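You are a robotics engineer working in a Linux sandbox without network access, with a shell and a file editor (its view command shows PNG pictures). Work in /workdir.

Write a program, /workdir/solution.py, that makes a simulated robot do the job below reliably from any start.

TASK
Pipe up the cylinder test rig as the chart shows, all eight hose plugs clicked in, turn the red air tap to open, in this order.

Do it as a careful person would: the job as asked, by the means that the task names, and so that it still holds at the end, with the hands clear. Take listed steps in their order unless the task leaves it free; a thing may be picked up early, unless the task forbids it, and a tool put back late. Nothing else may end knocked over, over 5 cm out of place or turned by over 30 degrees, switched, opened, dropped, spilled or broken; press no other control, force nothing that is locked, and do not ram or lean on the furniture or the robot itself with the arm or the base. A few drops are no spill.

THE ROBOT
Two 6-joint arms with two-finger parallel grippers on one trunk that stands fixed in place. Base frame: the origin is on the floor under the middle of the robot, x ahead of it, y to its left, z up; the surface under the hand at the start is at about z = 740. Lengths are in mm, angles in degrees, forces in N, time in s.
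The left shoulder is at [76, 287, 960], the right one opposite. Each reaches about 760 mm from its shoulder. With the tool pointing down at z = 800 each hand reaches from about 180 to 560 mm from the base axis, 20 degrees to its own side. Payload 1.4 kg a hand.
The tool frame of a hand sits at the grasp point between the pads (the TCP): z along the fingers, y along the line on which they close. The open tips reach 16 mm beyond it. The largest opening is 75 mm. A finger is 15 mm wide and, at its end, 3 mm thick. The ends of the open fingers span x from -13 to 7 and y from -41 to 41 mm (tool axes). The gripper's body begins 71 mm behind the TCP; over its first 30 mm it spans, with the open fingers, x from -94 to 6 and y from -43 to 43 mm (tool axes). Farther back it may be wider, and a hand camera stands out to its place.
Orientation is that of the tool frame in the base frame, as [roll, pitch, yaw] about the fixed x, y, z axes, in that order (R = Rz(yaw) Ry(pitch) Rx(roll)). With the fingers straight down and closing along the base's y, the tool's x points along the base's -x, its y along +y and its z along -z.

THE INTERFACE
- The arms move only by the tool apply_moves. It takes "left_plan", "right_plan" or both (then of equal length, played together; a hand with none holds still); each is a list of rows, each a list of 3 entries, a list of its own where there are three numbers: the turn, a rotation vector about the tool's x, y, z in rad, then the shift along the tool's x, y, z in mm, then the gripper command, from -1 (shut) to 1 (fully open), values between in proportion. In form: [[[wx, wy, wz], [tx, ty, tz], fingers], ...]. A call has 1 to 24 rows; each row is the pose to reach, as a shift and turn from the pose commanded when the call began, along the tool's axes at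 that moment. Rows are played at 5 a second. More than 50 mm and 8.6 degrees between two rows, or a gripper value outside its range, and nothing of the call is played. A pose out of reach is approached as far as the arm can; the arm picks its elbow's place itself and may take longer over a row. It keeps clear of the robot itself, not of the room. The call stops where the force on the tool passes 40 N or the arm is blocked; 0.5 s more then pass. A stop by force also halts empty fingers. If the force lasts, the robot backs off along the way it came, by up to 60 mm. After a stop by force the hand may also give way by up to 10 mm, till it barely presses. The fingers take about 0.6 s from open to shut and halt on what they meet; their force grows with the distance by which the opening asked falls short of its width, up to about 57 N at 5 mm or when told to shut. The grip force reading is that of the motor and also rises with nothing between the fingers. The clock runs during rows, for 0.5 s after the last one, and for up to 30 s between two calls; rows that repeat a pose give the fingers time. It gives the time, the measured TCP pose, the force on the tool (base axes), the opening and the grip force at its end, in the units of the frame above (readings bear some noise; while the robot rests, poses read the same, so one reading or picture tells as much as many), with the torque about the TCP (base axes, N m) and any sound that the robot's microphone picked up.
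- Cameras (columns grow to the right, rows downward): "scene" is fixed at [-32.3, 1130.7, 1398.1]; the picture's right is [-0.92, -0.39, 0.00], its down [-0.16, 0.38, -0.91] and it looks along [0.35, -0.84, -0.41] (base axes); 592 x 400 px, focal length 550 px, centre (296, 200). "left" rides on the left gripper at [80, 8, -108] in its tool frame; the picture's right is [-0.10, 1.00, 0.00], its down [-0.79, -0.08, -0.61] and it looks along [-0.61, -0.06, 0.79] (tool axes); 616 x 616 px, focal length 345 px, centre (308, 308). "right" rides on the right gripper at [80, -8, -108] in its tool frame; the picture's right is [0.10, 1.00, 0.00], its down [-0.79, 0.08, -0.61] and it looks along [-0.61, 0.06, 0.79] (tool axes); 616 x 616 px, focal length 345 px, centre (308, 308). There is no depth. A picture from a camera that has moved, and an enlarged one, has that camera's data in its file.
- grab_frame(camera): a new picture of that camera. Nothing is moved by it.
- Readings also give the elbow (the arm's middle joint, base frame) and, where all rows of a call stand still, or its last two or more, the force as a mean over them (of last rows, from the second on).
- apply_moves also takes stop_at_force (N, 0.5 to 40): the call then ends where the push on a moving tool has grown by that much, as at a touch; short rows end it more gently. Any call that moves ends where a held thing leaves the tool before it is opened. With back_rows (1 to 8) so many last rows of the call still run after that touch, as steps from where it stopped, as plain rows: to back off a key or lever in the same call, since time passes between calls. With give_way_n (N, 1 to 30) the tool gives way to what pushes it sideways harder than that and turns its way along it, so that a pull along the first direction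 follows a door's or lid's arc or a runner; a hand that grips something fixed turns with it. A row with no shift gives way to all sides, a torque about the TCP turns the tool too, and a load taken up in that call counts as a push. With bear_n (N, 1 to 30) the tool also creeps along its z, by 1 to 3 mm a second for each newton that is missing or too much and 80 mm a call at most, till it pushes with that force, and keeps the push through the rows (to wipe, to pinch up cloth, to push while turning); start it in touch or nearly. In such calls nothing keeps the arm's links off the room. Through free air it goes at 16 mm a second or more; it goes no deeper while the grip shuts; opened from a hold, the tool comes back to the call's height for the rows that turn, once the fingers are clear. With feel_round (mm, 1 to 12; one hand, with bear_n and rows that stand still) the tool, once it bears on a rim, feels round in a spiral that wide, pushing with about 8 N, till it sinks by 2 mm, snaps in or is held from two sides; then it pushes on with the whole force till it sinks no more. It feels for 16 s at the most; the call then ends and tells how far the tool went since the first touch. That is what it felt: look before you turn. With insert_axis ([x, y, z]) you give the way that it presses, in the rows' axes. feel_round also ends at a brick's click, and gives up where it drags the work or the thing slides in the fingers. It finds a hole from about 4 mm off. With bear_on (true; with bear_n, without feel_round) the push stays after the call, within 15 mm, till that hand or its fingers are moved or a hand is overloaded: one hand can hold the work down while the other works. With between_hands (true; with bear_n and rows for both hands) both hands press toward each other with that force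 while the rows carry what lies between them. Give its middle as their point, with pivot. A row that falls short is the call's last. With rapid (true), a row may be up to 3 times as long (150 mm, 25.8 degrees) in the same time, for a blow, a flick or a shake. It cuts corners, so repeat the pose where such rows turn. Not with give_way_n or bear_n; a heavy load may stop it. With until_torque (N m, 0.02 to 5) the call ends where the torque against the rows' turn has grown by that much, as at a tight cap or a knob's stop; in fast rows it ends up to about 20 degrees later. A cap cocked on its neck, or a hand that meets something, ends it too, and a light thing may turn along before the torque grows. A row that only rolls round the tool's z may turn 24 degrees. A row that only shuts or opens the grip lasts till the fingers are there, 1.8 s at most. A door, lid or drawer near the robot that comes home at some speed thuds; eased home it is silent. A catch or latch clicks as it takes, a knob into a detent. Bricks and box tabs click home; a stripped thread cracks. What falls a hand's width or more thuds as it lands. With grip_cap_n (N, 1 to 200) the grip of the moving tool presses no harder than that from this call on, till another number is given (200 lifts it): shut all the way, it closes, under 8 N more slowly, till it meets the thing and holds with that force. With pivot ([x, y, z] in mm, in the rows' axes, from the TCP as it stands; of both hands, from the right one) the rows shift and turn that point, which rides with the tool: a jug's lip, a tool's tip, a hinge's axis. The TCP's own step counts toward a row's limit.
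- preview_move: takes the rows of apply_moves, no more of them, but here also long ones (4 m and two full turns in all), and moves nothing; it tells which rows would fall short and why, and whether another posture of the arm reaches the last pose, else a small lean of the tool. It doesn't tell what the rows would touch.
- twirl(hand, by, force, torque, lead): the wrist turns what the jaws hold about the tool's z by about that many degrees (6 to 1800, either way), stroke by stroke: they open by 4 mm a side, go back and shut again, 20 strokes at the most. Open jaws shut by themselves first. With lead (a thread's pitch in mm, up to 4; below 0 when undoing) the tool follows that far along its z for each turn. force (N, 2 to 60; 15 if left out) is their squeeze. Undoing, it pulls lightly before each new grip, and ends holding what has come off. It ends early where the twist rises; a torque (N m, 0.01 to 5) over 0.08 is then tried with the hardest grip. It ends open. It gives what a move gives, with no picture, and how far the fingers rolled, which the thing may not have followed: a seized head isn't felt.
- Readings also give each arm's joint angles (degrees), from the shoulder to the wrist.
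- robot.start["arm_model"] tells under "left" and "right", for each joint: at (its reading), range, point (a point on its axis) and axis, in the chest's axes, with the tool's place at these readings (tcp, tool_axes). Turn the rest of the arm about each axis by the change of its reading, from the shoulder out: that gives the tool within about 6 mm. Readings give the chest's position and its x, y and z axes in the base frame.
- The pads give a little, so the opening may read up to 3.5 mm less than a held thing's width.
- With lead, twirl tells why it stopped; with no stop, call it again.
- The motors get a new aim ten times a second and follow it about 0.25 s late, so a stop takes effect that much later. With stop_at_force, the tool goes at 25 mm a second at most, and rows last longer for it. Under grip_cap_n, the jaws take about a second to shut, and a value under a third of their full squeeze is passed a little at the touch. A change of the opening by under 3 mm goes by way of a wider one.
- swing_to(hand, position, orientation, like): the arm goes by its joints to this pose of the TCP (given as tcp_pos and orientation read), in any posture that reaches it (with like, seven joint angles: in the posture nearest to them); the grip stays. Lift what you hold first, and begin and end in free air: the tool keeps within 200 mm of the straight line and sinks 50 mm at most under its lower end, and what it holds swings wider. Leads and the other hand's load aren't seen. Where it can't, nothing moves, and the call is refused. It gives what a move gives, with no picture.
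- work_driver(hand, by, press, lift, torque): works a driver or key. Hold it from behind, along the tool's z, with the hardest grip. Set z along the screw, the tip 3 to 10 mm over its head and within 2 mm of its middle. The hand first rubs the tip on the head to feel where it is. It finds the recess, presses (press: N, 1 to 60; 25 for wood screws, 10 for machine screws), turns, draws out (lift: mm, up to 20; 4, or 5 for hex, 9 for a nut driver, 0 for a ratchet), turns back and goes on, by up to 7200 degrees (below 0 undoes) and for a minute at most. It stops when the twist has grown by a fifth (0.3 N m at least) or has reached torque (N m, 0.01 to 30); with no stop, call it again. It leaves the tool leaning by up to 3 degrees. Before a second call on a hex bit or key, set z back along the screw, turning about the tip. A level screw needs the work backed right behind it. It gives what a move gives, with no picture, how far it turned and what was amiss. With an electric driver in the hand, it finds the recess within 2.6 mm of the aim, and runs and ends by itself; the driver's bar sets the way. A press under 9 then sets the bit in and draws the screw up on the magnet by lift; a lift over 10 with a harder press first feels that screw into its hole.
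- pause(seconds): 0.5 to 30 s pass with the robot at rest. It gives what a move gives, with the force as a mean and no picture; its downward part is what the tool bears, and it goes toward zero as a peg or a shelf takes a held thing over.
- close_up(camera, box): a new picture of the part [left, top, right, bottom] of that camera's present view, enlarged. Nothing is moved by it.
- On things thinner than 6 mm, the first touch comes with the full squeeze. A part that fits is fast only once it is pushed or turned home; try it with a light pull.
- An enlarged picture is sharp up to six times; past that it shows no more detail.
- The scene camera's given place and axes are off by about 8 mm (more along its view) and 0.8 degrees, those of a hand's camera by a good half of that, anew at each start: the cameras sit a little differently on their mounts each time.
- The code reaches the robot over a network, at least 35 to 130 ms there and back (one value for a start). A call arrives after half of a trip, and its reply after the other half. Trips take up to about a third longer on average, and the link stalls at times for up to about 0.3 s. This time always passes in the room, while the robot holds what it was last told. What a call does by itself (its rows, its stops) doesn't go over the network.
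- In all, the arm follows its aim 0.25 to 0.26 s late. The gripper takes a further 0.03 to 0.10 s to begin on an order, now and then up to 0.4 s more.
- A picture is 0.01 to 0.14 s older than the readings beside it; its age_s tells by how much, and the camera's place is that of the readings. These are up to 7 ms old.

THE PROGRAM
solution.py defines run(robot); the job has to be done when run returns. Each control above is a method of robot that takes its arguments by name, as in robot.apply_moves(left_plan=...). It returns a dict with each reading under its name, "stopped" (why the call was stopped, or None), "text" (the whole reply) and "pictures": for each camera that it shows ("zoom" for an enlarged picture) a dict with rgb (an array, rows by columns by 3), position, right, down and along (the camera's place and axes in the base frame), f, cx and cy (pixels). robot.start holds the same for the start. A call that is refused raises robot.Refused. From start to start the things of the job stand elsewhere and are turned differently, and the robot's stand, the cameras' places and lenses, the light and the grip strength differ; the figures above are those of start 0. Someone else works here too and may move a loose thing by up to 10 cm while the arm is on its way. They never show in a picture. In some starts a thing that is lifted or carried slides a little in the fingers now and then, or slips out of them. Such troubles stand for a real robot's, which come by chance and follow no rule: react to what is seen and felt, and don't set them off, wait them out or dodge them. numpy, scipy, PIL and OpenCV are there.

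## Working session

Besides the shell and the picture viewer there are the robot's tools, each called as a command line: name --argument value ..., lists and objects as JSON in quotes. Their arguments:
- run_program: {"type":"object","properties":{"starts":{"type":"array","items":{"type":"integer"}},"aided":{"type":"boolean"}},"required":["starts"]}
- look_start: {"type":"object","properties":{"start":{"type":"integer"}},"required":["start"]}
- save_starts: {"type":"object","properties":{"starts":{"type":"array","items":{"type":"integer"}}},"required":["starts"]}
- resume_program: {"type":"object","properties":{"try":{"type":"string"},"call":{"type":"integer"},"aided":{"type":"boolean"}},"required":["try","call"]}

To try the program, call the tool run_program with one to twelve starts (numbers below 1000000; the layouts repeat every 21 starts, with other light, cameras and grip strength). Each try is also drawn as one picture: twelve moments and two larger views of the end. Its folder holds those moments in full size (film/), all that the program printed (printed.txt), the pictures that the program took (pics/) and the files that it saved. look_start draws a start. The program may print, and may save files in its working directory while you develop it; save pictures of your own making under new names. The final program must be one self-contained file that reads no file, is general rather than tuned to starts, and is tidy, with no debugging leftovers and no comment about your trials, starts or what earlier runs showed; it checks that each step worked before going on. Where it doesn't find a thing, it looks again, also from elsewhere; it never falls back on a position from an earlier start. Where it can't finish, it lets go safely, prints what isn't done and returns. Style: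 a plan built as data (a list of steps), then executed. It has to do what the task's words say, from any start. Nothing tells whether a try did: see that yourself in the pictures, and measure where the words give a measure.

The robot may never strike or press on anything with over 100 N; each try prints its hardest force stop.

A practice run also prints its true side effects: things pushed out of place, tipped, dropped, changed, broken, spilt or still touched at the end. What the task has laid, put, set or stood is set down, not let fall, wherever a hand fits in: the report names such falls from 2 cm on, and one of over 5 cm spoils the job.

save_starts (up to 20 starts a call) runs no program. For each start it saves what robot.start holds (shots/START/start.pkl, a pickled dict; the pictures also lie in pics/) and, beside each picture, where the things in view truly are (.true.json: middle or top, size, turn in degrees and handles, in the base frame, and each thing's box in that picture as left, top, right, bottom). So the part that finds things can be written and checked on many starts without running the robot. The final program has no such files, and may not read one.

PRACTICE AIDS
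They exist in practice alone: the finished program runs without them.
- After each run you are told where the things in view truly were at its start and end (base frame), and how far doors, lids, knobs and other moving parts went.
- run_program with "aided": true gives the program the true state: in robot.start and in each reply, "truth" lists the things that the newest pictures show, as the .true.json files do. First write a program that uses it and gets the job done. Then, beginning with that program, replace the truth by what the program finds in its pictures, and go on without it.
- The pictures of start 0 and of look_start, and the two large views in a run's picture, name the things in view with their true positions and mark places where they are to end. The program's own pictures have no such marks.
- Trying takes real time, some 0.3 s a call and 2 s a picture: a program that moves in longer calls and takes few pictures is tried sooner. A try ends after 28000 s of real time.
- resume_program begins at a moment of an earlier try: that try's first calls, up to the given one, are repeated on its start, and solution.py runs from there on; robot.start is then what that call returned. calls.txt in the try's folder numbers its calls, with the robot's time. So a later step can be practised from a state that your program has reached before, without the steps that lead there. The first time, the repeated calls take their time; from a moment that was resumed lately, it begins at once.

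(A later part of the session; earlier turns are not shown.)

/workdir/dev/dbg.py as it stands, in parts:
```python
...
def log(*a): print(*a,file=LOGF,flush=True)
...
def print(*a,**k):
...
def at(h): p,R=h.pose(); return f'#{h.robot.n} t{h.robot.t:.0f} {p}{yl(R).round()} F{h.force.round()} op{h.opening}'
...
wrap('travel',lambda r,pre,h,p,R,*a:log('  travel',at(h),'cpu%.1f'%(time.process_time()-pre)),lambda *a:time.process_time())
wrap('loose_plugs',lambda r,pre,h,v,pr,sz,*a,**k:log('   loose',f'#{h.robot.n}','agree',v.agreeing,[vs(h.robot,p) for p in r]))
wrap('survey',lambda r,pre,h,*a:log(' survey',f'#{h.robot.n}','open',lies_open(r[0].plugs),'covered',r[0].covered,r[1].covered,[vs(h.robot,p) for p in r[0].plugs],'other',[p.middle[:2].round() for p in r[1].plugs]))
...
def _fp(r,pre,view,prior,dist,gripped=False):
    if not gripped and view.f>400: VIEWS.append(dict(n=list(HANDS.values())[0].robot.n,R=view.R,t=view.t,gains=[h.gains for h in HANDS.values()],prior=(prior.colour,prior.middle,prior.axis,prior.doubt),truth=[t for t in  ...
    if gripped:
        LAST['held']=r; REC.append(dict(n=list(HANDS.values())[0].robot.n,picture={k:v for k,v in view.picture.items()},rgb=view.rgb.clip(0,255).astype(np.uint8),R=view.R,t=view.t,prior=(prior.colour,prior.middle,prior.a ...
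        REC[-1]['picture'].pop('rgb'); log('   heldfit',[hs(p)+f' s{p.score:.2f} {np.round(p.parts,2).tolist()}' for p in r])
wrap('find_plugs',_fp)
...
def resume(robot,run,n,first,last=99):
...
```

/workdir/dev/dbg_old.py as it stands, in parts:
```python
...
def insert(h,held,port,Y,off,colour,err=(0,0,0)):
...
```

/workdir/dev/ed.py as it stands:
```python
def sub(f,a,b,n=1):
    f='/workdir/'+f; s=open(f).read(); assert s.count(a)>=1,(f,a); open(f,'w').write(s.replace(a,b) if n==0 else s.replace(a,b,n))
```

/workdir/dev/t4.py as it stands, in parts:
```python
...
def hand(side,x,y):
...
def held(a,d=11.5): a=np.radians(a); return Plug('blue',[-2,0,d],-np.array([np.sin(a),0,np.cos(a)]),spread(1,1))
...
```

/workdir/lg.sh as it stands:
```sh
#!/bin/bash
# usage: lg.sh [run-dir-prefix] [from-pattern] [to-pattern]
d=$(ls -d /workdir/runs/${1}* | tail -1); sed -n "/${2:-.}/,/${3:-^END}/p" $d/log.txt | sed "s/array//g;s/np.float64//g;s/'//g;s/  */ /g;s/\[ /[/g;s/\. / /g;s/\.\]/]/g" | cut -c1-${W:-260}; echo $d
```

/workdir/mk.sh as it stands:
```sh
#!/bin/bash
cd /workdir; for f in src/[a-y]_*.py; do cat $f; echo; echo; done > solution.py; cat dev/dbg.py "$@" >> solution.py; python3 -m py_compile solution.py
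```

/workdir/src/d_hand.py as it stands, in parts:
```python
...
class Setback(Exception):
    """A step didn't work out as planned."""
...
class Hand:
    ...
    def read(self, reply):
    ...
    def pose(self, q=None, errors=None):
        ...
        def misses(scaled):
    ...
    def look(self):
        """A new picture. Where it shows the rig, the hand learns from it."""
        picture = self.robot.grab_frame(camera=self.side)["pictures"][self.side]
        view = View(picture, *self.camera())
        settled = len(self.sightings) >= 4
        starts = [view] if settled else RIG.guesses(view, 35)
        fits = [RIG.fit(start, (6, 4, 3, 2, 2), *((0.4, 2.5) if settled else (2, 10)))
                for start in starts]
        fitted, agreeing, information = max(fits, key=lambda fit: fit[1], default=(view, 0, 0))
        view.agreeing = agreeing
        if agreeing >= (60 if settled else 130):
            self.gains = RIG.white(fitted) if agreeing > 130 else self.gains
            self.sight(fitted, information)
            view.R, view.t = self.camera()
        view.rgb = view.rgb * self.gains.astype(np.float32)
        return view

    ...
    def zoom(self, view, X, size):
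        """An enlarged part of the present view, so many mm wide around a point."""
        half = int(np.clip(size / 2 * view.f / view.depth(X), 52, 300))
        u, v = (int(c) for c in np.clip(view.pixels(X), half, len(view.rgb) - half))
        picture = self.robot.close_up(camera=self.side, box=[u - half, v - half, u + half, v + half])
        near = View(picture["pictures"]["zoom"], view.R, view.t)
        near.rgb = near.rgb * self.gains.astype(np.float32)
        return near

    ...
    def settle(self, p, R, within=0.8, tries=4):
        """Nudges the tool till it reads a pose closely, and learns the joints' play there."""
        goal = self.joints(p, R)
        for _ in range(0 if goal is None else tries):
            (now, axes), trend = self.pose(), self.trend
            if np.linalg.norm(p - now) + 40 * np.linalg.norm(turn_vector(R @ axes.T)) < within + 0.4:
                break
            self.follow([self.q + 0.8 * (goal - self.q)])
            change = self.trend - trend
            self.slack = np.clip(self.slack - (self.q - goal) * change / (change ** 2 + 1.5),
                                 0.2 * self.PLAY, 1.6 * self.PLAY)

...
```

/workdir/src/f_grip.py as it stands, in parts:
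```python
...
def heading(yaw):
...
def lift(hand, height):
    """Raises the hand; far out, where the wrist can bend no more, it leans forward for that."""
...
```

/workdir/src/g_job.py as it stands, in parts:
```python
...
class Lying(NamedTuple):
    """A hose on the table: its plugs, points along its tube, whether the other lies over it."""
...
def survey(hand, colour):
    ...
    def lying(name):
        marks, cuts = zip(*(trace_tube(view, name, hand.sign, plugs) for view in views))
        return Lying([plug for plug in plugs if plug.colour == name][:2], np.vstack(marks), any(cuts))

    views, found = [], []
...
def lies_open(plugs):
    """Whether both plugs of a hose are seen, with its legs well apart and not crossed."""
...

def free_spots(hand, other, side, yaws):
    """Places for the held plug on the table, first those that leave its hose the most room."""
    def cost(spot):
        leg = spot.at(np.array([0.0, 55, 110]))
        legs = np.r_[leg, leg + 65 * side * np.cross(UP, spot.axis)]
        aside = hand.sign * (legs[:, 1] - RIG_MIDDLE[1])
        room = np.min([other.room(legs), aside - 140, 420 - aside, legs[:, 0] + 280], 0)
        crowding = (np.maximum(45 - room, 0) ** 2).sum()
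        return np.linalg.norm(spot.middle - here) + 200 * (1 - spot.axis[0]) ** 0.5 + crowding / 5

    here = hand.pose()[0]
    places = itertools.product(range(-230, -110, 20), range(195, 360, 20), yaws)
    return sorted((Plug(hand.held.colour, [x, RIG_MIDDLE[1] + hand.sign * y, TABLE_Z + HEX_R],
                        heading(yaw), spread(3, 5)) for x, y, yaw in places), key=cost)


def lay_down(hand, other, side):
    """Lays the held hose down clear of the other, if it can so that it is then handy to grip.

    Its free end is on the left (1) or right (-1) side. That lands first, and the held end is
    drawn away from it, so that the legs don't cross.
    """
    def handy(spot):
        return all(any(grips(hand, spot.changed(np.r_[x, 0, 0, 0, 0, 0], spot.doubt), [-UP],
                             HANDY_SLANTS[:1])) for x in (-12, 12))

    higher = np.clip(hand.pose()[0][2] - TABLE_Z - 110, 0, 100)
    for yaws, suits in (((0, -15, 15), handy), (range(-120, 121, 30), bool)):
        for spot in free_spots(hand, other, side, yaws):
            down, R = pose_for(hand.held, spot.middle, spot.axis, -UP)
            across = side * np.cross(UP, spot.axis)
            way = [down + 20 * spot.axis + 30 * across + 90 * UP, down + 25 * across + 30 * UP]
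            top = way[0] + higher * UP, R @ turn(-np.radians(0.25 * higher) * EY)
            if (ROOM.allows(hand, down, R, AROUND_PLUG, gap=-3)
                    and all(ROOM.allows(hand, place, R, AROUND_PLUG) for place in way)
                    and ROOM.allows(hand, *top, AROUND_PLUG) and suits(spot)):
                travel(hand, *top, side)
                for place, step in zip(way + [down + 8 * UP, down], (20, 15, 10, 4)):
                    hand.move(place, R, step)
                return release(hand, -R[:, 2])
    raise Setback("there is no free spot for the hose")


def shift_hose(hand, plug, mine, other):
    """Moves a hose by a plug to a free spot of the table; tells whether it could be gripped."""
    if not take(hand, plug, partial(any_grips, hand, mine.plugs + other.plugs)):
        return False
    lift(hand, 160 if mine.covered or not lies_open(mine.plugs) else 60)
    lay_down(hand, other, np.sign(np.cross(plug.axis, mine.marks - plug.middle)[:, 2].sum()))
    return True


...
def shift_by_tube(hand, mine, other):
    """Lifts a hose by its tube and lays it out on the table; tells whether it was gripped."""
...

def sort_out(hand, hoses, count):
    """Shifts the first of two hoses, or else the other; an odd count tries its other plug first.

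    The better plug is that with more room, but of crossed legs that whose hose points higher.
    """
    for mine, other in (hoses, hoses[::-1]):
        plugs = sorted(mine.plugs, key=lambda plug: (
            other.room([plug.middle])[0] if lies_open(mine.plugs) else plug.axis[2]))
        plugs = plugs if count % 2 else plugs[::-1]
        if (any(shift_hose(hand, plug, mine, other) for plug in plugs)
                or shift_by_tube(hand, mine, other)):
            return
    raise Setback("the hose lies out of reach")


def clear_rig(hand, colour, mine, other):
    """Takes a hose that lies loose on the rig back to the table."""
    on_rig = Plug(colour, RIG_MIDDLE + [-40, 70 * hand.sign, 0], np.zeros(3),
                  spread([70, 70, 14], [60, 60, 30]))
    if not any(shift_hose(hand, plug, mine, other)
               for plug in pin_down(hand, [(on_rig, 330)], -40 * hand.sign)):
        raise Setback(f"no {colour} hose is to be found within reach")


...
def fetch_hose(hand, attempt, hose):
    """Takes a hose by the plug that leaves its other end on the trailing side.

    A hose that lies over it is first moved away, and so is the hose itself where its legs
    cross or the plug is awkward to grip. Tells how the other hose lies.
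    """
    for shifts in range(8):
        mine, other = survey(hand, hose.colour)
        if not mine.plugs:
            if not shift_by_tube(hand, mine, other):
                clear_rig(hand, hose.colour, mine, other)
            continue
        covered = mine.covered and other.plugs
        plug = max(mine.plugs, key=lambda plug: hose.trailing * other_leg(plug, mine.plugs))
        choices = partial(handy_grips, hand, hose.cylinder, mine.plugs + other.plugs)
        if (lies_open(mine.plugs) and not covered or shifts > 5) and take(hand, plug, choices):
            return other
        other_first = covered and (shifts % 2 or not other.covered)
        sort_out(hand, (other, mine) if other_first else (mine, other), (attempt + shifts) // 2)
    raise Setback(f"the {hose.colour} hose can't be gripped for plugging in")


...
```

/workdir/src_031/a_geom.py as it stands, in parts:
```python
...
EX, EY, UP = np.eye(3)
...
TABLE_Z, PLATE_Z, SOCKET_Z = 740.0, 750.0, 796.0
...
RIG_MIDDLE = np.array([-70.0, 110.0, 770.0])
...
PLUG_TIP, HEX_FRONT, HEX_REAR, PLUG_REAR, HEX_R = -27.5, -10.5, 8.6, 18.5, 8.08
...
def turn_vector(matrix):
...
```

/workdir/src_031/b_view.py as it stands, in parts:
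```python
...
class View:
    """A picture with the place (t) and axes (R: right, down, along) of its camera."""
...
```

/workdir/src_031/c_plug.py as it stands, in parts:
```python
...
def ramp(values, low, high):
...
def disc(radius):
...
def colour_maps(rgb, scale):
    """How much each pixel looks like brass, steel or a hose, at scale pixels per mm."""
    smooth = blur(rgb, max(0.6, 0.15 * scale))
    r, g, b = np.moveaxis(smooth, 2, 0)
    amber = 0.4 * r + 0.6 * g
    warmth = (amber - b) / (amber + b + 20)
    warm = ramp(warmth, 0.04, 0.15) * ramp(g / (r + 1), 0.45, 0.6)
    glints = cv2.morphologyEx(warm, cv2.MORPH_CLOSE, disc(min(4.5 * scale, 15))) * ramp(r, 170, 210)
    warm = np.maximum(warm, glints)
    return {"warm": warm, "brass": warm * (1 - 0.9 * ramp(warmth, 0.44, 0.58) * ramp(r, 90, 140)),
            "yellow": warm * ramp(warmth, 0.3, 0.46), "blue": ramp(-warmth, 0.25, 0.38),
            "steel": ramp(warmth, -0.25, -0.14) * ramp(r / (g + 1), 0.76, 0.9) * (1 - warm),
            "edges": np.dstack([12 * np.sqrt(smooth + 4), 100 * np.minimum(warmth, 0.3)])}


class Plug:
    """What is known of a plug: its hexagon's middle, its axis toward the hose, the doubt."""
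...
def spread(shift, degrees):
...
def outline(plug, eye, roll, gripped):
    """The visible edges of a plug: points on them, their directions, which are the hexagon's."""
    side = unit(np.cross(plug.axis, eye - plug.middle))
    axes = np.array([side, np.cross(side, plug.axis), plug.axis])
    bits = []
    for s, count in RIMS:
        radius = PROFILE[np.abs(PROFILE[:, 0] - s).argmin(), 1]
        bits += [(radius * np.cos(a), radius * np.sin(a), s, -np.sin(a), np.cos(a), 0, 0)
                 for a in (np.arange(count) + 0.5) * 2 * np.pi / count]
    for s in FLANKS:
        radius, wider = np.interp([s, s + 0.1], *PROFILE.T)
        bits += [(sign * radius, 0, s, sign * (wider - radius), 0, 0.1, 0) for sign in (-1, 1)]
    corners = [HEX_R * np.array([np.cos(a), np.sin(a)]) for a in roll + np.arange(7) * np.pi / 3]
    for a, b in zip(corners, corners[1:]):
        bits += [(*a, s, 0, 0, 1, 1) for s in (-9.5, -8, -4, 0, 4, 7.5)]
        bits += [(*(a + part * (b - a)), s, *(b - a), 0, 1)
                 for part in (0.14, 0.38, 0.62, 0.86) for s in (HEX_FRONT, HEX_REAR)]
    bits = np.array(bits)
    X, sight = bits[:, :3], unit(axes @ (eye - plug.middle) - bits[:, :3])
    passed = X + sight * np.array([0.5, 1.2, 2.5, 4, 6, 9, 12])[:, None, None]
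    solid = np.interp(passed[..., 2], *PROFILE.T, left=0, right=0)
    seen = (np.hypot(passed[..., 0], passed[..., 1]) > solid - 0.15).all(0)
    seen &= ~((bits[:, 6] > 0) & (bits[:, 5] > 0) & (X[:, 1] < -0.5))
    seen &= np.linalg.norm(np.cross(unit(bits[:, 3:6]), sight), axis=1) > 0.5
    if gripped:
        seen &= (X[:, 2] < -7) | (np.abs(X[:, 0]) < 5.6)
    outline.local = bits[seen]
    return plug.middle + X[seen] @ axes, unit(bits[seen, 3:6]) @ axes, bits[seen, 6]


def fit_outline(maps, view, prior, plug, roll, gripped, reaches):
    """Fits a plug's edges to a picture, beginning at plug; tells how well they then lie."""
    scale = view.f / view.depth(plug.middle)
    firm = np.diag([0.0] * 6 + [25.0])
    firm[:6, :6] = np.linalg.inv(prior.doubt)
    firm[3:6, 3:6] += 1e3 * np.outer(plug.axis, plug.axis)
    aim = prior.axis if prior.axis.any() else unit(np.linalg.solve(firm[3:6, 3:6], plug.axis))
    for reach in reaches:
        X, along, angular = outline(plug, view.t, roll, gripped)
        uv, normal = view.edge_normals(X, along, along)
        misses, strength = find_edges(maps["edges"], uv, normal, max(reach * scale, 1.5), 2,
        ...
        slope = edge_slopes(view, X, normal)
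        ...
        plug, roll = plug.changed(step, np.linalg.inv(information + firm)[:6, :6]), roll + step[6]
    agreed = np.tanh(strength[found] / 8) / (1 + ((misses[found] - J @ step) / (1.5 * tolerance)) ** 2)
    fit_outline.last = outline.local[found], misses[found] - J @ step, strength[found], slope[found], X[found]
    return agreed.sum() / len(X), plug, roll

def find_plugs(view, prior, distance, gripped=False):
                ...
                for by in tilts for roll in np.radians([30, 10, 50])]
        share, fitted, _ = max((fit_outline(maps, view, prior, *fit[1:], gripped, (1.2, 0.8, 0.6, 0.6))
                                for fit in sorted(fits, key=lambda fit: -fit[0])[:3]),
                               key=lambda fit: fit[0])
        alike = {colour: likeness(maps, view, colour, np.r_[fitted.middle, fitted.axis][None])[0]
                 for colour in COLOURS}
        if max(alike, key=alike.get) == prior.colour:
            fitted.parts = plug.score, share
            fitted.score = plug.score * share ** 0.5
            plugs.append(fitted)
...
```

run_program --starts '[38,30,33,25]' --aided true

```text
start 38: the program ran to its end; ended at 2213 s after 1283 calls; force stops 0; side effects: none; picture: runs/036_start38/film.png
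truly, at the start (base frame, mm): yellow air hose middle [505.0, 412.0, 744.0]; yellow hose plug middle [418.0, 450.0, 748.0], turned 84.0 degrees; yellow hose plug middle [410.0, 396.0, 748.0], turned 83.0 degrees; blue air hose middle [582.0, 397.0, 747.0]; blue hose plug middle [490.0, 414.0, 749.0], turned 95.0 degrees; blue hose plug middle [493.0, 369.0, 748.0], turned 91.0 degrees; yellow air hose middle [410.0, -107.0, 750.0]; yellow hose plug middle [355.0, -40.0, 749.0], turned -152.0 degrees; yellow hose plug middle [337.0, -55.0, 748.0], turned -114.0 degrees; blue air hose middle [422.0, -140.0, 747.0]; blue hose plug middle [338.0, -200.0, 748.0], turned 143.0 degrees; blue hose plug middle [433.0, -245.0, 748.0], turned 169.0 degrees; red air tap middle [566.0, -5.0, 796.0], turned to 0.0 degrees (shut 0.0, open -90.0); valve bonnet middle [381.0, -372.0, 767.0], turned 90.0 degrees; valve bonnet middle [444.0, -370.0, 767.0], turned 85.0 degrees; valve bonnet middle [504.0, -372.0, 767.0], turned 91.0 degrees
truly, at the end (base frame, mm): yellow air hose middle [539.0, 174.0, 895.0]; yellow hose plug middle [569.0, 220.0, 806.0], turned 27.0 degrees; yellow hose plug middle [494.0, 135.0, 806.0], turned 128.0 degrees; blue air hose middle [539.0, 199.0, 895.0]; blue hose plug middle [494.0, 225.0, 806.0], turned 27.0 degrees; blue hose plug middle [569.0, 170.0, 806.0], turned 110.0 degrees; yellow air hose middle [493.0, 100.0, 892.0]; yellow hose plug middle [569.0, 120.0, 806.0], turned -20.0 degrees; blue air hose middle [493.0, 39.0, 890.0]; blue hose plug middle [419.0, -5.0, 806.0], turned 159.0 degrees; blue hose plug middle [568.0, 70.0, 807.0], turned -179.0 degrees; red air tap middle [569.0, -2.0, 796.0], turned to -90.0 degrees (shut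 0.0, open -90.0); valve bonnet middle [381.0, -372.0, 767.0], turned 90.0 degrees; valve body middle [380.0, -437.0, 764.0], turned -83.0 degrees; valve bonnet middle [444.0, -370.0, 767.0], turned 85.0 degrees; valve body middle [441.0, -439.0, 764.0], turned -92.0 degrees
truly, parts that move: red air tap turns from 0 (shut) to -90 (open) degrees: 0 at the start, -90 to 0 on the way, -90 at the end
blue hose into C: the blue hose can't be gripped for plugging in
blue hose into C: the blue hose can't be gripped for plugging in
blue hose into C: the blue plug has slipped out of the fingers
blue hose into C: the blue hose can't be gripped for plugging in
blue hose into C: the blue plug has slipped out of the fingers
The rig is piped up and the tap is open.

start 30: the program ran to its end; ended at 583 s after 380 calls; force stops 0; side effects: none; picture: runs/036_start30/film.png
truly, at the start (base frame, mm): yellow air hose middle [478.0, 391.0, 744.0]; yellow hose plug middle [385.0, 411.0, 748.0], turned 94.0 degrees; yellow hose plug middle [389.0, 357.0, 748.0], turned 94.0 degrees; blue air hose middle [344.0, 246.0, 744.0]; blue hose plug middle [265.0, 292.0, 748.0], turned 70.0 degrees; blue hose plug middle [247.0, 242.0, 748.0], turned 70.0 degrees; yellow air hose middle [349.0, -121.0, 744.0]; yellow hose plug middle [250.0, -119.0, 748.0], turned 116.0 degrees; yellow hose plug middle [273.0, -167.0, 748.0], turned 116.0 degrees; blue air hose middle [379.0, -280.0, 744.0]; blue hose plug middle [293.0, -239.0, 748.0], turned 81.0 degrees; blue hose plug middle [284.0, -292.0, 748.0], turned 81.0 degrees; red air tap middle [466.0, -55.0, 796.0], turned to 0.0 degrees (shut 0.0, open -90.0); valve bonnet middle [404.0, -422.0, 767.0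], turned 91.0 degrees; valve bonnet middle [344.0, -420.0, 767.0], turned 85.0 degrees; valve bonnet middle [467.0, -421.0, 767.0], turned 83.0 degrees
truly, at the end (base frame, mm): yellow air hose middle [437.0, 128.0, 896.0]; yellow hose plug middle [469.0, 170.0, 806.0], turned 26.0 degrees; yellow hose plug middle [394.0, 85.0, 807.0], turned 124.0 degrees; blue air hose middle [459.0, 153.0, 874.0]; blue hose plug middle [394.0, 175.0, 806.0], turned 24.0 degrees; blue hose plug middle [469.0, 120.0, 807.0], turned 94.0 degrees; yellow air hose middle [403.0, 51.0, 891.0]; yellow hose plug middle [319.0, 35.0, 806.0], turned 147.0 degrees; yellow hose plug middle [469.0, 70.0, 806.0], turned 160.0 degrees; blue air hose middle [394.0, -10.0, 890.0]; blue hose plug middle [320.0, -55.0, 807.0], turned 159.0 degrees; blue hose plug middle [469.0, 20.0, 806.0], turned -164.0 degrees; red air tap middle [469.0, -52.0, 796.0], turned to -90.0 degrees (shut 0.0, open -90.0); valve bonnet middle [281.0, -422.0, 767.0], turned 90.0 degrees; valve bonnet middle [344.0, -420.0, 767.0], turned 85.0 degrees; valve body middle [280.0, -487.0, 764.0], turned -83.0 degrees
truly, parts that move: red air tap turns from 0 (shut) to -90 (open) degrees: 0 at the start, -90 to 0 on the way, -90 at the end
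The rig is piped up and the tap is open.

start 33: the program ran to its end; ended at 689 s after 464 calls; force stops 0; side effects: none; picture: runs/036_start33/film.png
truly, at the start (base frame, mm): yellow air hose middle [483.0, 401.0, 744.0]; yellow hose plug middle [398.0, 441.0, 748.0], turned 78.0 degrees; yellow hose plug middle [386.0, 388.0, 748.0], turned 78.0 degrees; blue air hose middle [563.0, 313.0, 744.0]; blue hose plug middle [481.0, 362.0, 748.0], turned 76.0 degrees; blue hose plug middle [468.0, 310.0, 748.0], turned 75.0 degrees; yellow air hose middle [548.0, -81.0, 745.0]; yellow hose plug middle [453.0, -85.0, 748.0], turned 109.0 degrees; yellow hose plug middle [468.0, -133.0, 748.0], turned 107.0 degrees; blue air hose middle [434.0, -91.0, 744.0]; blue hose plug middle [339.0, -95.0, 748.0], turned 109.0 degrees; blue hose plug middle [356.0, -146.0, 748.0], turned 108.0 degrees; red air tap middle [566.0, -5.0, 796.0], turned to 0.0 degrees (shut 0.0, open -90.0); valve bonnet middle [381.0, -372.0, 767.0], turned 90.0 degrees; valve bonnet middle [444.0, -370.0, 767.0], turned 85.0 degrees; valve bonnet middle [504.0, -372.0, 767.0], turned 91.0 degrees
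truly, at the end (base frame, mm): yellow air hose middle [540.0, 178.0, 895.0]; yellow hose plug middle [569.0, 220.0, 806.0], turned 28.0 degrees; yellow hose plug middle [494.0, 135.0, 806.0], turned 133.0 degrees; blue air hose middle [538.0, 198.0, 894.0]; blue hose plug middle [494.0, 225.0, 806.0], turned 26.0 degrees; blue hose plug middle [569.0, 170.0, 807.0], turned 95.0 degrees; yellow air hose middle [494.0, 107.0, 892.0]; yellow hose plug middle [568.0, 120.0, 807.0], turned 160.0 degrees; blue air hose middle [493.0, 38.0, 890.0]; blue hose plug middle [419.0, -5.0, 806.0], turned 160.0 degrees; blue hose plug middle [569.0, 70.0, 806.0], turned -177.0 degrees; red air tap middle [569.0, -2.0, 796.0], turned to -90.0 degrees (shut 0.0, open -90.0); valve bonnet middle [381.0, -372.0, 767.0], turned 90.0 degrees; valve body middle [380.0, -437.0, 764.0], turned -83.0 degrees; valve bonnet middle [444.0, -370.0, 767.0], turned 85.0 degrees; valve body middle [441.0, -439.0, 764.0], turned -92.0 degrees
truly, parts that move: red air tap turns from 0 (shut) to -90 (open) degrees: 0 at the start, -90 to 0 on the way, -90 at the end
The rig is piped up and the tap is open.

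start 25: the program ran to its end; ended at 522 s after 356 calls; force stops 0; side effects: none; picture: runs/036_start25/film.png
truly, at the start (base frame, mm): yellow air hose middle [456.0, 268.0, 744.0]; yellow hose plug middle [384.0, 331.0, 748.0], turned 65.0 degrees; yellow hose plug middle [362.0, 282.0, 748.0], turned 65.0 degrees; blue air hose middle [380.0, 272.0, 749.0]; blue hose plug middle [288.0, 263.0, 748.0], turned 110.0 degrees; blue hose plug middle [306.0, 212.0, 748.0], turned 110.0 degrees; yellow air hose middle [390.0, -194.0, 744.0]; yellow hose plug middle [297.0, -172.0, 748.0], turned 93.0 degrees; yellow hose plug middle [300.0, -226.0, 748.0], turned 93.0 degrees; blue air hose middle [424.0, -354.0, 744.0]; blue hose plug middle [359.0, -285.0, 748.0], turned 60.0 degrees; blue hose plug middle [332.0, -332.0, 748.0], turned 60.0 degrees; red air tap middle [466.0, -105.0, 796.0], turned to 0.0 degrees (shut 0.0, open -90.0); blue t-shirt middle [218.0, 603.0, 766.0], its own corners (two of the hem, then the upper outer ends) [[329.0, 550.0, 742.0], [207.0, 527.0, 742.0], [311.0, 673.0, 751.0], [305.0, 475.0, 741.0]], the middle of its top edge [117.0, 569.0, 743.0], 17% lying open; valve bonnet middle [344.0, -469.0, 767.0], turned 85.0 degrees; valve bonnet middle [404.0, -472.0, 767.0], turned 92.0 degrees
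truly, at the end (base frame, mm): yellow air hose middle [439.0, 75.0, 896.0]; yellow hose plug middle [469.0, 120.0, 806.0], turned 27.0 degrees; yellow hose plug middle [394.0, 35.0, 806.0], turned 131.0 degrees; blue air hose middle [437.0, 99.0, 893.0]; blue hose plug middle [394.0, 125.0, 807.0], turned 28.0 degrees; blue hose plug middle [469.0, 70.0, 806.0], turned 97.0 degrees; yellow air hose middle [395.0, 8.0, 892.0]; yellow hose plug middle [320.0, -15.0, 807.0], turned 148.0 degrees; yellow hose plug middle [469.0, 20.0, 806.0], turned 158.0 degrees; blue air hose middle [394.0, -60.0, 890.0]; blue hose plug middle [320.0, -105.0, 807.0], turned 160.0 degrees; blue hose plug middle [469.0, -30.0, 806.0], turned -163.0 degrees; red air tap middle [469.0, -102.0, 796.0], turned to -90.0 degrees (shut 0.0, open -90.0); valve bonnet middle [281.0, -472.0, 767.0], turned 90.0 degrees; valve bonnet middle [344.0, -469.0, 767.0], turned 85.0 degrees; valve bonnet middle [404.0, -472.0, 767.0], turned 92.0 degrees
truly, parts that move: red air tap turns from 0 (shut) to -90 (open) degrees: 0 at the start, -90 to 0 on the way, -90 at the end
The rig is piped up and the tap is open.
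```

```bash
cd /workdir; W=215 ./lg.sh 036_start38 'STEP yellow hose into D' 'STEP blue hose into 4' | grep -E 'STEP|survey|PRINT|no grip|by tube|took' | cut -c1-215 | head -75
```

```text
STEP yellow hose into D right #235 t353
 survey #239 open False covered True True [[-235.2 -52.5 747.6] az-25 t85 s0.75 d[-3.2 -2.5 -0.4] Ty-114t87, [-217.5 -37.6 747.9] az-62 t91 s0.72 d[-3.5 -2.6 -1.1] Ty-152t97] other [([-228., -191]), ([-136., -236])]
 took #247 t381 [-238.4 -48.3 790.4][-25 8 0] F[-0 -1 -3] op12.8 [-8.4 0 15.8] a95.0 b0.0
 survey #261 open True covered True True [[-210.3 -202.9 748.2] az1 t87 s0.78 d[-0.3 0.1 0.2] Ty-90t90, [-198.5 -301 748 ] az20 t88 s0.76 d[-2.5 -1 0 ] Ty-71t91] other [([-184., -217]), ([-159., -275])]
 took #271 t429 [-162.2 -279.3 784.6][23 -16 -0] F[-1 -0 -2] op13.0 [-0.9 0 13.9] a75.4 b0.0
 survey #285 open True covered False False [[-115 -172 748.1] az-14 t90 s0.80 d[-3 -1 0.1] Ty-103t91, [-109.8 -272 747.2] az11 t88 s0.76 d[2.2 -1 -0.8] Ty-80t91] other [([-189., -47]), ([-211., -143])]
 no grip
 took #299 t479 [-108.1 -174.4 792.1][-14 -15 -0] F[2 0 -3] op13.0 [-2.2 -0 10.5] a75.0 b0.0
 survey #313 open True covered False False [[-196.1 -204.7 748.5] az0 t91 s0.80 d[-2.1 -0.7 -0.5] Ty-89t93, [-170 -296.5 748.5] az22 t88 s0.79 d[1 -0.5 0.5] Ty-70t90] other [([-211., -143]), ([-189., -47])]
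 took #326 t526 [-186.6 -204.8 790.4][0 -26 -0] F[2 -1 -2] op12.8 [-0.9 -0 11 ] a67.1 b0.0
STEP yellow hose into 3 right #349 t554
 took #361 t572 [-110.5 45.2 807.8][60 62 10] F[2 1 -2] op13.0 [-2.4 0 11.7] a63.1 b0.0
STEP blue hose into C right #384 t600
 survey #389 open True covered False False [[-193.5 -45.8 747.8] az-19 t88 s0.81 d[0.5 0.2 -0.2] Ty71t90, [-212 -141.6 747.9] az2 t88 s0.76 d[0 0.4 -0.1] Ty92t90] other []
 no grip
 took #399 t629 [-210.1 -142.2 787.3][2 -16 -0] F[1 0 -3] op13.0 [-1.6 -0 11.2] a75.1 b0.0
 survey #413 open True covered False False [[-215.5 -144.7 747.9] az1 t88 s0.80 d[0.5 0.3 -0.1] Ty91t90, [-196.6 -46.7 748.2] az-21 t90 s0.76 d[-2.6 -0.7 0.2] Ty69t90] other []
 no grip
 no grip
 took #423 t673 [-214.3 -145.5 789.1][0 -15 -0] F[-1 -0 -2] op13.0 [-1.3 -0 11.2] a75.0 b0.0
 survey #437 open True covered False False [[-214 -142.9 747.8] az0 t88 s0.79 d[1 0.1 -0.2] Ty91t90, [-192.9 -46.4 747.9] az-21 t88 s0.78 d[0.1 -0.4 -0.1] Ty69t90] other []
 no grip
 took #445 t710 [-211.9 -145.3 787.4][0 -15 -0] F[-1 -1 -2] op13.0 [-1.3 0 12 ] a74.8 b-0.0
 survey #459 open True covered False False [[-193 -46.8 748.4] az-22 t89 s0.79 d[1 0.2 0.4] Ty69t90, [-215 -144.2 747.9] az1 t88 s0.77 d[1 -0.2 -0.1] Ty91t90] other []
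 no grip
 no grip
 took #470 t750 [-210 -145.1 789 ][0 -14 0] F[-1 -1 -2] op13.0 [-1.2 -0 8.3] a75.1 b-0.0
 survey #484 open True covered False False [[-213.3 -143.6 747.9] az0 t88 s0.82 d[0.7 0.4 -0.1] Ty90t90, [-192.6 -46.7 747.9] az-21 t88 s0.79 d[0.4 0.3 -0.1] Ty69t90] other []
 no grip
 no grip
 took #495 t796 [-210.4 -145.6 788.4][-0 -15 -0] F[0 1 -2] op13.0 [-1 0 12.2] a75.1 b0.0
 survey #509 open True covered False False [[-214.6 -146.2 747.9] az1 t88 s0.81 d[-1.6 -1.2 -0.1] Ty91t90, [-195.2 -46.1 747.9] az-19 t89 s0.79 d[0.8 0.9 -0.1] Ty70t90] other []
 no grip
 no grip
 took #519 t842 [-208.7 -146.7 788 ][0 -15 0] F[-0 -1 -2] op12.8 [-1.1 -0 11 ] a75.0 b0.0
 survey #533 open True covered False False [[-213.8 -145.3 748.1] az1 t88 s0.78 d[-0.8 -0.3 0.1] Ty90t90, [-192.3 -47.8 748 ] az-20 t89 s0.78 d[0.7 0.2 -0 ] Ty69t90] other []
 no grip
 took #543 t880 [-206.6 -145.9 788.3][-1 -15 0] F[0 -0 -2] op13.0 [-1.4 -0 11.1] a75.0 b0.0
 survey #557 open True covered False False [[-212.1 -143.3 747.9] az-0 t88 s0.81 d[1.9 0.7 -0.1] Ty90t90, [-195.4 -48.9 748.1] az-19 t90 s0.78 d[-2.4 -0.9 0.1] Ty70t90] other []
 no grip
 took #566 t923 [-209.2 -143.8 788.7][-0 -15 0] F[-0 -0 -2] op12.8 [-1.5 -0 11.9] a74.8 b-0.0
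PRINT blue hose into C: the blue hose cant be gripped for plugging in
 survey #581 open True covered False False [[-218.6 -145.7 748.1] az1 t88 s0.80 d[-1.6 -0.7 0.1] Ty91t90, [-194.2 -47.2 747.9] az-21 t88 s0.79 d[0.8 0.8 -0.1] Ty70t90] other []
 no grip
 no grip
 took #590 t970 [-211.3 -145.2 788.9][0 -15 0] F[0 0 -2] op13.0 [-3.2 -0 11.7] a74.7 b-0.0
 survey #604 open True covered False False [[-215.5 -143.8 747.9] az0 t89 s0.79 d[-0.5 0.2 -0.1] Ty90t90, [-193.3 -46.9 747.9] az-20 t88 s0.78 d[1.7 1.1 -0.1] Ty70t90] other []
 no grip
 took #613 t1015 [-211.8 -144.7 788 ][0 -15 0] F[2 -0 -2] op13.0 [-2.1 -0 10.2] a74.8 b0.0
 survey #627 open True covered False False [[-193.5 -47 747.9] az-21 t88 s0.79 d[1.5 0 -0.1] Ty69t90, [-216.4 -145.2 748.1] az0 t89 s0.78 d[-1.4 -0.2 0.1] Ty90t90] other []
 no grip
 no grip
 took #635 t1060 [-213.8 -144.5 787.9][-0 -15 -0] F[-3 -2 -1] op13.0 [-2 -0 10.7] a74.9 b-0.0
 survey #649 open True covered False False [[-217 -145.8 748.2] az1 t88 s0.80 d[-2 -0.8 0.2] Ty90t90, [-196.2 -47.7 747.8] az-20 t89 s0.77 d[-2.2 -0.7 -0.2] Ty69t90] other []
 no grip
 no grip
 took #658 t1106 [-211 -146.1 787.2][-0 -15 0] F[-1 0 -2] op12.8 [-1.4 -0 11.3] a75.0 b0.0
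 survey #672 open True covered False False [[-215.5 -145 747.8] az1 t88 s0.82 d[-1.5 -0 -0.2] Ty90t90, [-193 -46.8 747.9] az-21 t88 s0.80 d[1 0.2 -0.1] Ty69t90] other []
 no grip
 no grip
 took #682 t1153 [-208.2 -146.1 789.7][-0 -15 0] F[-0 -1 -2] op12.8 [-0.7 -0 11.8] a75.1 b0.0
 survey #696 open True covered False False [[-197.5 -47.1 748.2] az-20 t90 s0.78 d[-1.5 -0.1 0.2] Ty70t90, [-214.1 -142.9 747.6] az1 t88 s0.77 d[1.9 0.1 -0.4] Ty90t90] other []
 no grip
 no grip
 took #707 t1200 [-212.3 -144.2 790.5][0 -15 0] F[-3 -2 -2] op13.0 [-2.1 -0 11.4] a75.0 b-0.0
 survey #721 open True covered False False [[-194.1 -46.6 748.1] az-19 t88 s0.81 d[0.9 0.4 0.1] Ty71t90, [-212.8 -143.3 747.9] az1 t88 s0.79 d[1.2 0.7 -0.1] Ty91t90] other []
 no grip
 no grip
 took #730 t1242 [-209 -143.7 787 ][0 -15 0] F[-0 -0 -3] op13.0 [-1.8 -0 11.3] a75.0 b0.0
 survey #744 open True covered False False [[-192.2 -46.9 748.2] az-21 t89 s0.81 d[0.8 0.1 0.2] Ty69t90, [-212.4 -144.4 747.6] az-0 t89 s0.79 d[1.6 0.6 -0.4] Ty90t90] other []
 no grip
 took #755 t1288 [-208.9 -146.8 792 ][-0 -14 -0] F[-1 0 -2] op13.0 [-2.2 0 12.6] a74.9 b0.0
PRINT blue hose into C: the blue hose cant be gripped for plugging in
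 survey #770 open True covered False False [[-216.5 -143.9 748.1] az1 t88 s0.82 d[-1.5 -0.9 0.1] Ty90t90, [-196.3 -47.6 748.6] az-21 t89 s0.79 d[-2.3 -0.6 0.6] Ty69t90] other []
 no grip
```

```bash
cd /workdir && python3 - <<'E'
import sys; sys.path.insert(0,'dev')
from ed import sub
s=open('src/g_job.py').read()
a=s.index('def free_spots('); b=s.index('def lay_down(')
s=s[:a]+'''def free_spots(hand, other, side, yaws):
    """New places for the held plug on the table, first those that leave its hose most room."""
    def way_to(spot):
        return np.linalg.norm((spot.middle - here)[:2])

    def cost(spot):
        leg = spot.at(np.array([0.0, 55, 110]))
        legs = np.r_[leg, leg + np.outer((95, 80, 55), side * np.cross(UP, spot.axis))]
        aside = hand.sign * (legs[:, 1] - RIG_MIDDLE[1])
        room = np.min([other.room(legs), aside - 140, 420 - aside, legs[:, 0] + 280], 0)
        crowding = (np.maximum(45 - room, 0) ** 2).sum()
        return 0.7 * way_to(spot) + 200 * (1 - spot.axis[0]) ** 0.5 + crowding / 5

    here = hand.pose()[0]
    places = itertools.product(range(-230, -110, 20), range(195, 360, 20), yaws)
    spots = [Plug(hand.held.colour, [x, RIG_MIDDLE[1] + hand.sign * y, TABLE_Z + HEX_R],
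                  heading(yaw), spread(3, 5)) for x, y, yaw in places]
    return sorted((spot for spot in spots if way_to(spot) > 30), key=cost)


'''+s[b:]
open('src/g_job.py','w').write(s)
sub('src/g_job.py','''        return Lying([plug for plug in plugs if plug.colour == name][:2], np.vstack(marks), any(cuts))
''','''        ends = [plug for plug in plugs if plug.colour == name][:2]
        return Lying(ends, np.vstack(marks), any(cuts))
''')
sub('src/c_plug.py','''    agreed = np.tanh(strength[found] / 8) / (1 + ((misses[found] - J @ step) / (1.5 * tolerance)) ** 2)
    fit_outline.last = outline.local[found], misses[found] - J @ step, strength[found], slope[found], X[found]
''','''    left_over = (misses[found] - J @ step) / (1.5 * tolerance)
    agreed = np.tanh(strength[found] / 8) / (1 + left_over ** 2)
''')
sub('src/c_plug.py','    outline.local = bits[seen]\n','')
sub('src/c_plug.py','''        share, fitted, _ = max((fit_outline(maps, view, prior, *fit[1:], gripped, (1.2, 0.8, 0.6, 0.6))
                                for fit in sorted(fits, key=lambda fit: -fit[0])[:3]),
                               key=lambda fit: fit[0])
''','''        fits = [fit_outline(maps, view, prior, *fit[1:], gripped, (1.2, 0.8, 0.6, 0.6))
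                for fit in sorted(fits, key=lambda fit: -fit[0])[:3]]
        share, fitted, _ = max(fits, key=lambda fit: fit[0])
''')
sub('src/c_plug.py','            fitted.parts = plug.score, share\n','')
sub('src/c_plug.py','''    glints = cv2.morphologyEx(warm, cv2.MORPH_CLOSE, disc(min(4.5 * scale, 15))) * ramp(r, 170, 210)
    warm = np.maximum(warm, glints)
''','''    enclosed = cv2.morphologyEx(warm, cv2.MORPH_CLOSE, disc(min(4.5 * scale, 15)))
    warm = np.maximum(warm, enclosed * ramp(r, 170, 210))
''')
sub('src/d_hand.py','        view.agreeing = agreeing\n','')
sub('src/d_hand.py','''        picture = self.robot.close_up(camera=self.side, box=[u - half, v - half, u + half, v + half])
        near = View(picture["pictures"]["zoom"], view.R, view.t)
''','''        reply = self.robot.close_up(camera=self.side, box=[u - half, v - half, u + half, v + half])
        near = View(reply["pictures"]["zoom"], view.R, view.t)
''')
sub('src/d_hand.py','''            if np.linalg.norm(p - now) + 40 * np.linalg.norm(turn_vector(R @ axes.T)) < within + 0.4:
''','''            off = np.linalg.norm(p - now) + 40 * np.linalg.norm(turn_vector(R @ axes.T))
            if off < within + 0.4:
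''')
sub('dev/dbg.py',"'agree',v.agreeing,","")
sub('dev/dbg.py'," {np.round(p.parts,2).tolist()}","")
E
awk 'length>100{print FILENAME": "FNR": "length}' src/*.py
cat > dev/e16.py <<'E'
def run(robot): resume(robot,'036_start38',384,10,11)
ATTEMPTS=1
E
./mk.sh dev/e16.py; python3 -m pyflakes <(cat src/[a-y]_*.py) 2>&1 | head
```

```text
python3.13: No module named pyflakes
```

resume_program --try "036_start38" --call 384 --aided true

```text
start 38: the program ran to its end; ended at 768 s after 87 calls; force stops 0; side effects: none; picture: runs/037_start38/film.png
truly, at the start (base frame, mm): yellow air hose middle [505.0, 412.0, 744.0]; yellow hose plug middle [418.0, 450.0, 748.0], turned 84.0 degrees; yellow hose plug middle [410.0, 396.0, 748.0], turned 83.0 degrees; blue air hose middle [582.0, 397.0, 747.0]; blue hose plug middle [490.0, 414.0, 749.0], turned 95.0 degrees; blue hose plug middle [493.0, 369.0, 748.0], turned 91.0 degrees; yellow air hose middle [410.0, -107.0, 750.0]; yellow hose plug middle [355.0, -40.0, 749.0], turned -152.0 degrees; yellow hose plug middle [337.0, -55.0, 748.0], turned -114.0 degrees; blue air hose middle [422.0, -140.0, 747.0]; blue hose plug middle [338.0, -200.0, 748.0], turned 143.0 degrees; blue hose plug middle [433.0, -245.0, 748.0], turned 169.0 degrees; red air tap middle [566.0, -5.0, 796.0], turned to 0.0 degrees (shut 0.0, open -90.0); valve bonnet middle [381.0, -372.0, 767.0], turned 90.0 degrees; valve bonnet middle [444.0, -370.0, 767.0], turned 85.0 degrees; valve bonnet middle [504.0, -372.0, 767.0], turned 91.0 degrees
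truly, at the end (base frame, mm): yellow air hose middle [539.0, 174.0, 895.0]; yellow hose plug middle [569.0, 220.0, 806.0], turned 27.0 degrees; yellow hose plug middle [494.0, 135.0, 806.0], turned 128.0 degrees; blue air hose middle [539.0, 199.0, 895.0]; blue hose plug middle [494.0, 225.0, 806.0], turned 27.0 degrees; blue hose plug middle [569.0, 170.0, 806.0], turned 110.0 degrees; yellow air hose middle [493.0, 100.0, 892.0]; yellow hose plug middle [569.0, 120.0, 806.0], turned -20.0 degrees; yellow hose plug middle [419.0, 85.0, 806.0], turned -32.0 degrees; blue air hose middle [460.0, -13.0, 879.0]; blue hose plug middle [419.0, -5.0, 807.0], turned 160.0 degrees; blue hose plug middle [468.0, -16.0, 773.0], turned 162.0 degrees; red air tap middle [566.0, -5.0, 796.0], turned to 0.0 degrees (shut 0.0, open -90.0); black kit tray middle [474.0, -405.0, 746.0], turned -90.0 degrees; valve body middle [380.0, -437.0, 764.0], turned -83.0 degrees; piping chart middle [734.0, 159.0, 873.0], turned -87.0 degrees
truly, parts that move: red air tap turns from 0 (shut) to -90 (open) degrees: 0 at the start, 0 to 0 on the way, 0 at the end
```

```bash
cd /workdir; W=215 ./lg.sh 037_start38 | grep -E 'STEP|survey|PRINT|no grip|by tube|took|press' | head -30; for r in 036_start30 036_start33 036_start25; do W=170 ./lg.sh $r | grep -E 'STEP.*(into [A-D])|survey|no grip|by tube|False' ; done
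```

```text
STEP blue hose into C right #385 t601
 survey #390 open True covered False False [[-196 -47.8 748.5] az-19 t89 s0.80 d[-2 -1.8 0.5] Ty71t90, [-214.6 -143.3 748.2] az2 t90 s0.80 d[-2.6 -1.3 0.2] Ty92t90] other []
 no grip
 took #399 t635 [-209 -141.5 786.5][1 -15 -0] F[0 -1 -2] op13.0 [-1.9 -0 11.2] a74.7 b0.0
 survey #413 open True covered False False [[-229.6 -162.6 747.6] az0 t88 s0.82 d[1.4 -0.6 -0.4] Ty90t90, [-196.7 -48 748.3] az-32 t89 s0.81 d[0.3 0 0.3] Ty58t90] other []
 no grip
 took #423 t683 [-187.5 -57 790.9][147 -2 -4] F[-1 0 -2] op12.8 [-6.9 -0 13.3] a-90.1 b-0.0
 survey #437 open True covered False False [[-155 -79.4 747.8] az-60 t89 s0.86 d[-1 -1.4 -0.2] Ty30t90, [-231.4 -162.5 748.2] az-30 t88 s0.79 d[-0.4 0.5 0.2] Ty60t90] other []
 took #447 t737 [-151.7 -85.1 788.5][-60 -27 -1] F[0 -1 -2] op12.8 [-2.5 0 12.3] a62.9 b-0.0
 press C True [-0.8 0.4 3.6] (-1,-0,-5.9|6) (-1,-1,-9.5|7) (-1,-2,-11.9|10) (-3,-2,-16.9|10) (-0,-1,-12.4|0) (1,-0,-11.4|-4) (-0,-0,-12.9|5)
STEP blue hose into A left #11 t18
 survey #15 open True covered False False [[-205.6 347.7 747.6] az-19 t87 s0.81 d[-1.6 0.7 -0.4] Ty70t90, [-223.5 296.7 747.2] az-18 t86 s0.81 d[-1.5 -0.3 -0.8] Ty70t90] 
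STEP yellow hose into B left #81 t118
 survey #86 open True covered False False [[-83.4 466.3 747.4] az5 t87 s0.80 d[0.6 0.3 -0.6] Ty94t90, [-79.3 412.4 747.4] az4 t88 s0.79 d[0.7 0.4 -0.6] Ty94t90] other []
STEP yellow hose into D right #172 t256
 survey #176 open True covered False False [[-220.2 -64.8 747.2] az25 t86 s0.82 d[-24.2 47.2 -0.8] Ty116t90, [-197.1 -113.2 747.2] az24 t85 s0.79 d[-1.1 -1.2 -0.8] Ty116t
 no grip
 survey #198 open True covered False False [[-192.4 -136.4 748.1] az-2 t87 s0.84 d[-1.4 -1.4 0.1] Ty87t90, [-193.8 -83.9 748.2] az-0 t87 s0.81 d[-0.8 -1.9 0.2] Ty89t90] o
STEP blue hose into C right #263 t398
 survey #268 open True covered False False [[-177.1 -185.3 747.2] az-11 t86 s0.79 d[-1.1 -1.3 -0.8] Ty81t90, [-186.2 -239.2 747.5] az-8 t85 s0.79 d[-1.2 -2.2 -0.5] Ty81t9
STEP blue hose into A left #13 t22
 survey #17 open True covered False True [[-104.8 316.4 747.7] az-14 t90 s0.78 d[-3.8 1.4 -0.3] Ty75t90, [-91.6 368.8 747.9] az-14 t89 s0.68 d[-3.6 1.8 -0.1] Ty76t90] oth
 no grip
 survey #41 open True covered False False [[-228.5 308.4 747.4] az-15 t87 s0.85 d[2.5 0.4 -0.6] Ty74t88, [-173.7 395.3 747.8] az-40 t89 s0.75 d[1.3 0.3 -0.2] Ty50t90] oth
 no grip
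 survey #63 open True covered False False [[-184.6 396.5 748 ] az-36 t90 s0.83 d[1.4 0.5 -0 ] Ty54t90, [-230.9 305.3 747.3] az-14 t89 s0.82 d[2.1 0.3 -0.7] Ty76t90] other
 no grip
 survey #85 open True covered False False [[-228.1 302.4 747.4] az1 t89 s0.82 d[1.9 0.4 -0.6] Ty90t90, [-233 364.5 747.8] az-1 t89 s0.81 d[2 0.5 -0.2] Ty89t90] other [([-
STEP yellow hose into B left #155 t232
 survey #160 open True covered False False [[-186.7 420.2 747.8] az-25 t89 s0.88 d[0.3 1.2 -0.2] Ty66t90, [-170.6 447.1 747.6] az-13 t89 s0.85 d[0.4 1.1 -0.4] Ty78t90] ot
 press B False [-0.6 0.6 4 ] (2,-2,-1.1|6) (-1,0,1.2|-2)
 press B False [1.9 1.4 4.3] (2,2,-1.8|6) (0,3,4.4|-3)
STEP yellow hose into D right #256 t375
 survey #260 open True covered False True [[-101.6 -128.8 747.5] az17 t89 s0.80 d[-0.6 -0.8 -0.5] Ty107t90, [-119.3 -82 747.9] az18 t85 s0.80 d[-3.3 -2 -0.1] Ty109t87] ot
 no grip
 survey #284 open True covered False False [[-211.3 -183.5 747.8] az-1 t87 s0.83 d[0.7 -0.5 -0.2] Ty89t90, [-215.8 -227.2 748 ] az-8 t88 s0.81 d[0.2 -0.2 0 ] Ty82t90] oth
STEP blue hose into C right #350 t516
 survey #355 open True covered False False [[-212.6 -141.1 748 ] az19 t89 s0.82 d[0.4 -0.1 0 ] Ty108t90, [-229.3 -90 747.2] az19 t89 s0.80 d[0.7 -0 -0.8] Ty109t90] other 
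STEP blue hose into A left #11 t18
 survey #15 open True covered False True [[-162.2 316.7 747.6] az20 t89 s0.75 d[0.8 -0.3 -0.4] Ty110t90, [-183.1 369.6 748 ] az19 t88 s0.73 d[-2.1 1.6 0 ] Ty110t90] other
STEP yellow hose into B left #83 t120
 survey #88 open True covered False False [[-87.6 436.2 748.3] az-24 t88 s0.82 d[-2.6 0.2 0.3] Ty65t90, [-110.2 379 748.2] az-20 t88 s0.82 d[-2.2 1 0.2] Ty69t90] other []
STEP yellow hose into D right #170 t250
 survey #174 open True covered False False [[-174.5 -68.8 748.2] az4 t90 s0.76 d[-2.5 -1.8 0.2] Ty93t90, [-170.7 -121.2 747.3] az-0 t86 s0.74 d[-1.7 -0.2 -0.7] Ty93t90] o
STEP blue hose into C right #242 t349
 survey #247 open True covered False False [[-137.2 -227.2 748.1] az-30 t87 s0.79 d[-0.2 -0.2 0.1] Ty60t90, [-110.2 -180.8 748.2] az-31 t88 s0.76 d[-0.2 -0.8 0.2] Ty60t90
```

```bash
cd /workdir && python3 - <<'E'
import sys; sys.path.insert(0,'dev')
from ed import sub
s=open('src/g_job.py').read()
a=s.index('def sort_out('); b=s.index('def clear_rig(')
s=s[:a]+'''def sort_out(hand, hoses, wanted, count):
    """Shifts the first of two hoses, or else the other; an odd count tries its other plug first.

    The better plug is the wanted one or that with more room, but of crossed legs that whose
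    hose points higher.
    """
    def merit(plug):
        room = other.room([plug.middle])[0]
        return (plug is wanted and room > 15, room) if lies_open(mine.plugs) else plug.axis[2]

    for mine, other in (hoses, hoses[::-1]):
        for plug in sorted(mine.plugs, key=merit, reverse=count % 2 == 0):
            whole = wanted in mine.plugs and plug is not wanted
            if shift_hose(hand, plug, mine, other, whole):
                return
        if shift_by_tube(hand, mine, other):
            return
    raise Setback("the hose lies out of reach")


'''+s[b:]
open('src/g_job.py','w').write(s)
sub('src/g_job.py','''def shift_hose(hand, plug, mine, other):
    """Moves a hose by a plug to a free spot of the table; tells whether it could be gripped."""
''','''def shift_hose(hand, plug, mine, other, whole=True):
    """Moves a plug, or its whole hose, to a free spot; tells whether it could be gripped."""
''')
sub('src/g_job.py','lift(hand, 160 if mine.covered or not lies_open(mine.plugs) else 60)','lift(hand, 160 if whole or mine.covered or not lies_open(mine.plugs) else 60)')
sub('src/g_job.py','''        sort_out(hand, (other, mine) if other_first else (mine, other), (attempt + shifts) // 2)
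''','''        hoses = (other, mine) if other_first else (mine, other)
        sort_out(hand, hoses, plug, (attempt + shifts) // 2)
''')
E
./mk.sh dev/none.py; grep -n "def fetch_hose" -A26 src/g_job.py; python3 - <<'E'
import glob,re
for d in sorted(glob.glob('/workdir/runs/03[016]_*')):
    t=open(d+'/log.txt').read(); print(d[-11:],t.count(' laid'),end=' | ')
E
```

```text
273:def fetch_hose(hand, attempt, hose):
274-    """Takes a hose by the plug that leaves its other end on the trailing side.
275-
276-    A hose that lies over it is first moved away, and so is the hose itself where its legs
277-    cross or the plug is awkward to grip. Tells how the other hose lies.
278-    """
279-    for shifts in range(8):
280-        mine, other = survey(hand, hose.colour)
281-        if not mine.plugs:
282-            if not shift_by_tube(hand, mine, other):
283-                clear_rig(hand, hose.colour, mine, other)
284-            continue
285-        covered = mine.covered and other.plugs
286-        plug = max(mine.plugs, key=lambda plug: hose.trailing * other_leg(plug, mine.plugs))
287-        choices = partial(handy_grips, hand, hose.cylinder, mine.plugs + other.plugs)
288-        if (lies_open(mine.plugs) and not covered or shifts > 5) and take(hand, plug, choices):
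289-            return other
290-        other_first = covered and (shifts % 2 or not other.covered)
291-        hoses = (other, mine) if other_first else (mine, other)
292-        sort_out(hand, hoses, plug, (attempt + shifts) // 2)
293-    raise Setback(f"the {hose.colour} hose can't be gripped for plugging in")
294-
295-
296-def way_down(hand, hose):
297-    """Looks how the held plug lies now, and gives the poses that bring it to the cylinder."""
298-    look_at_held(hand)
299-    port = hose.cylinder
030_start17 12 | 030_start18 3 | /030_start3 1 | /030_start8 1 | 031_start10 0 | 031_start14 1 | 031_start15 3 | 031_start16 2 | 031_start19 1 | /031_start9 74 | 036_start25 0 | 036_start30 1 | 036_start33 4 | 036_start38 35 | 
```

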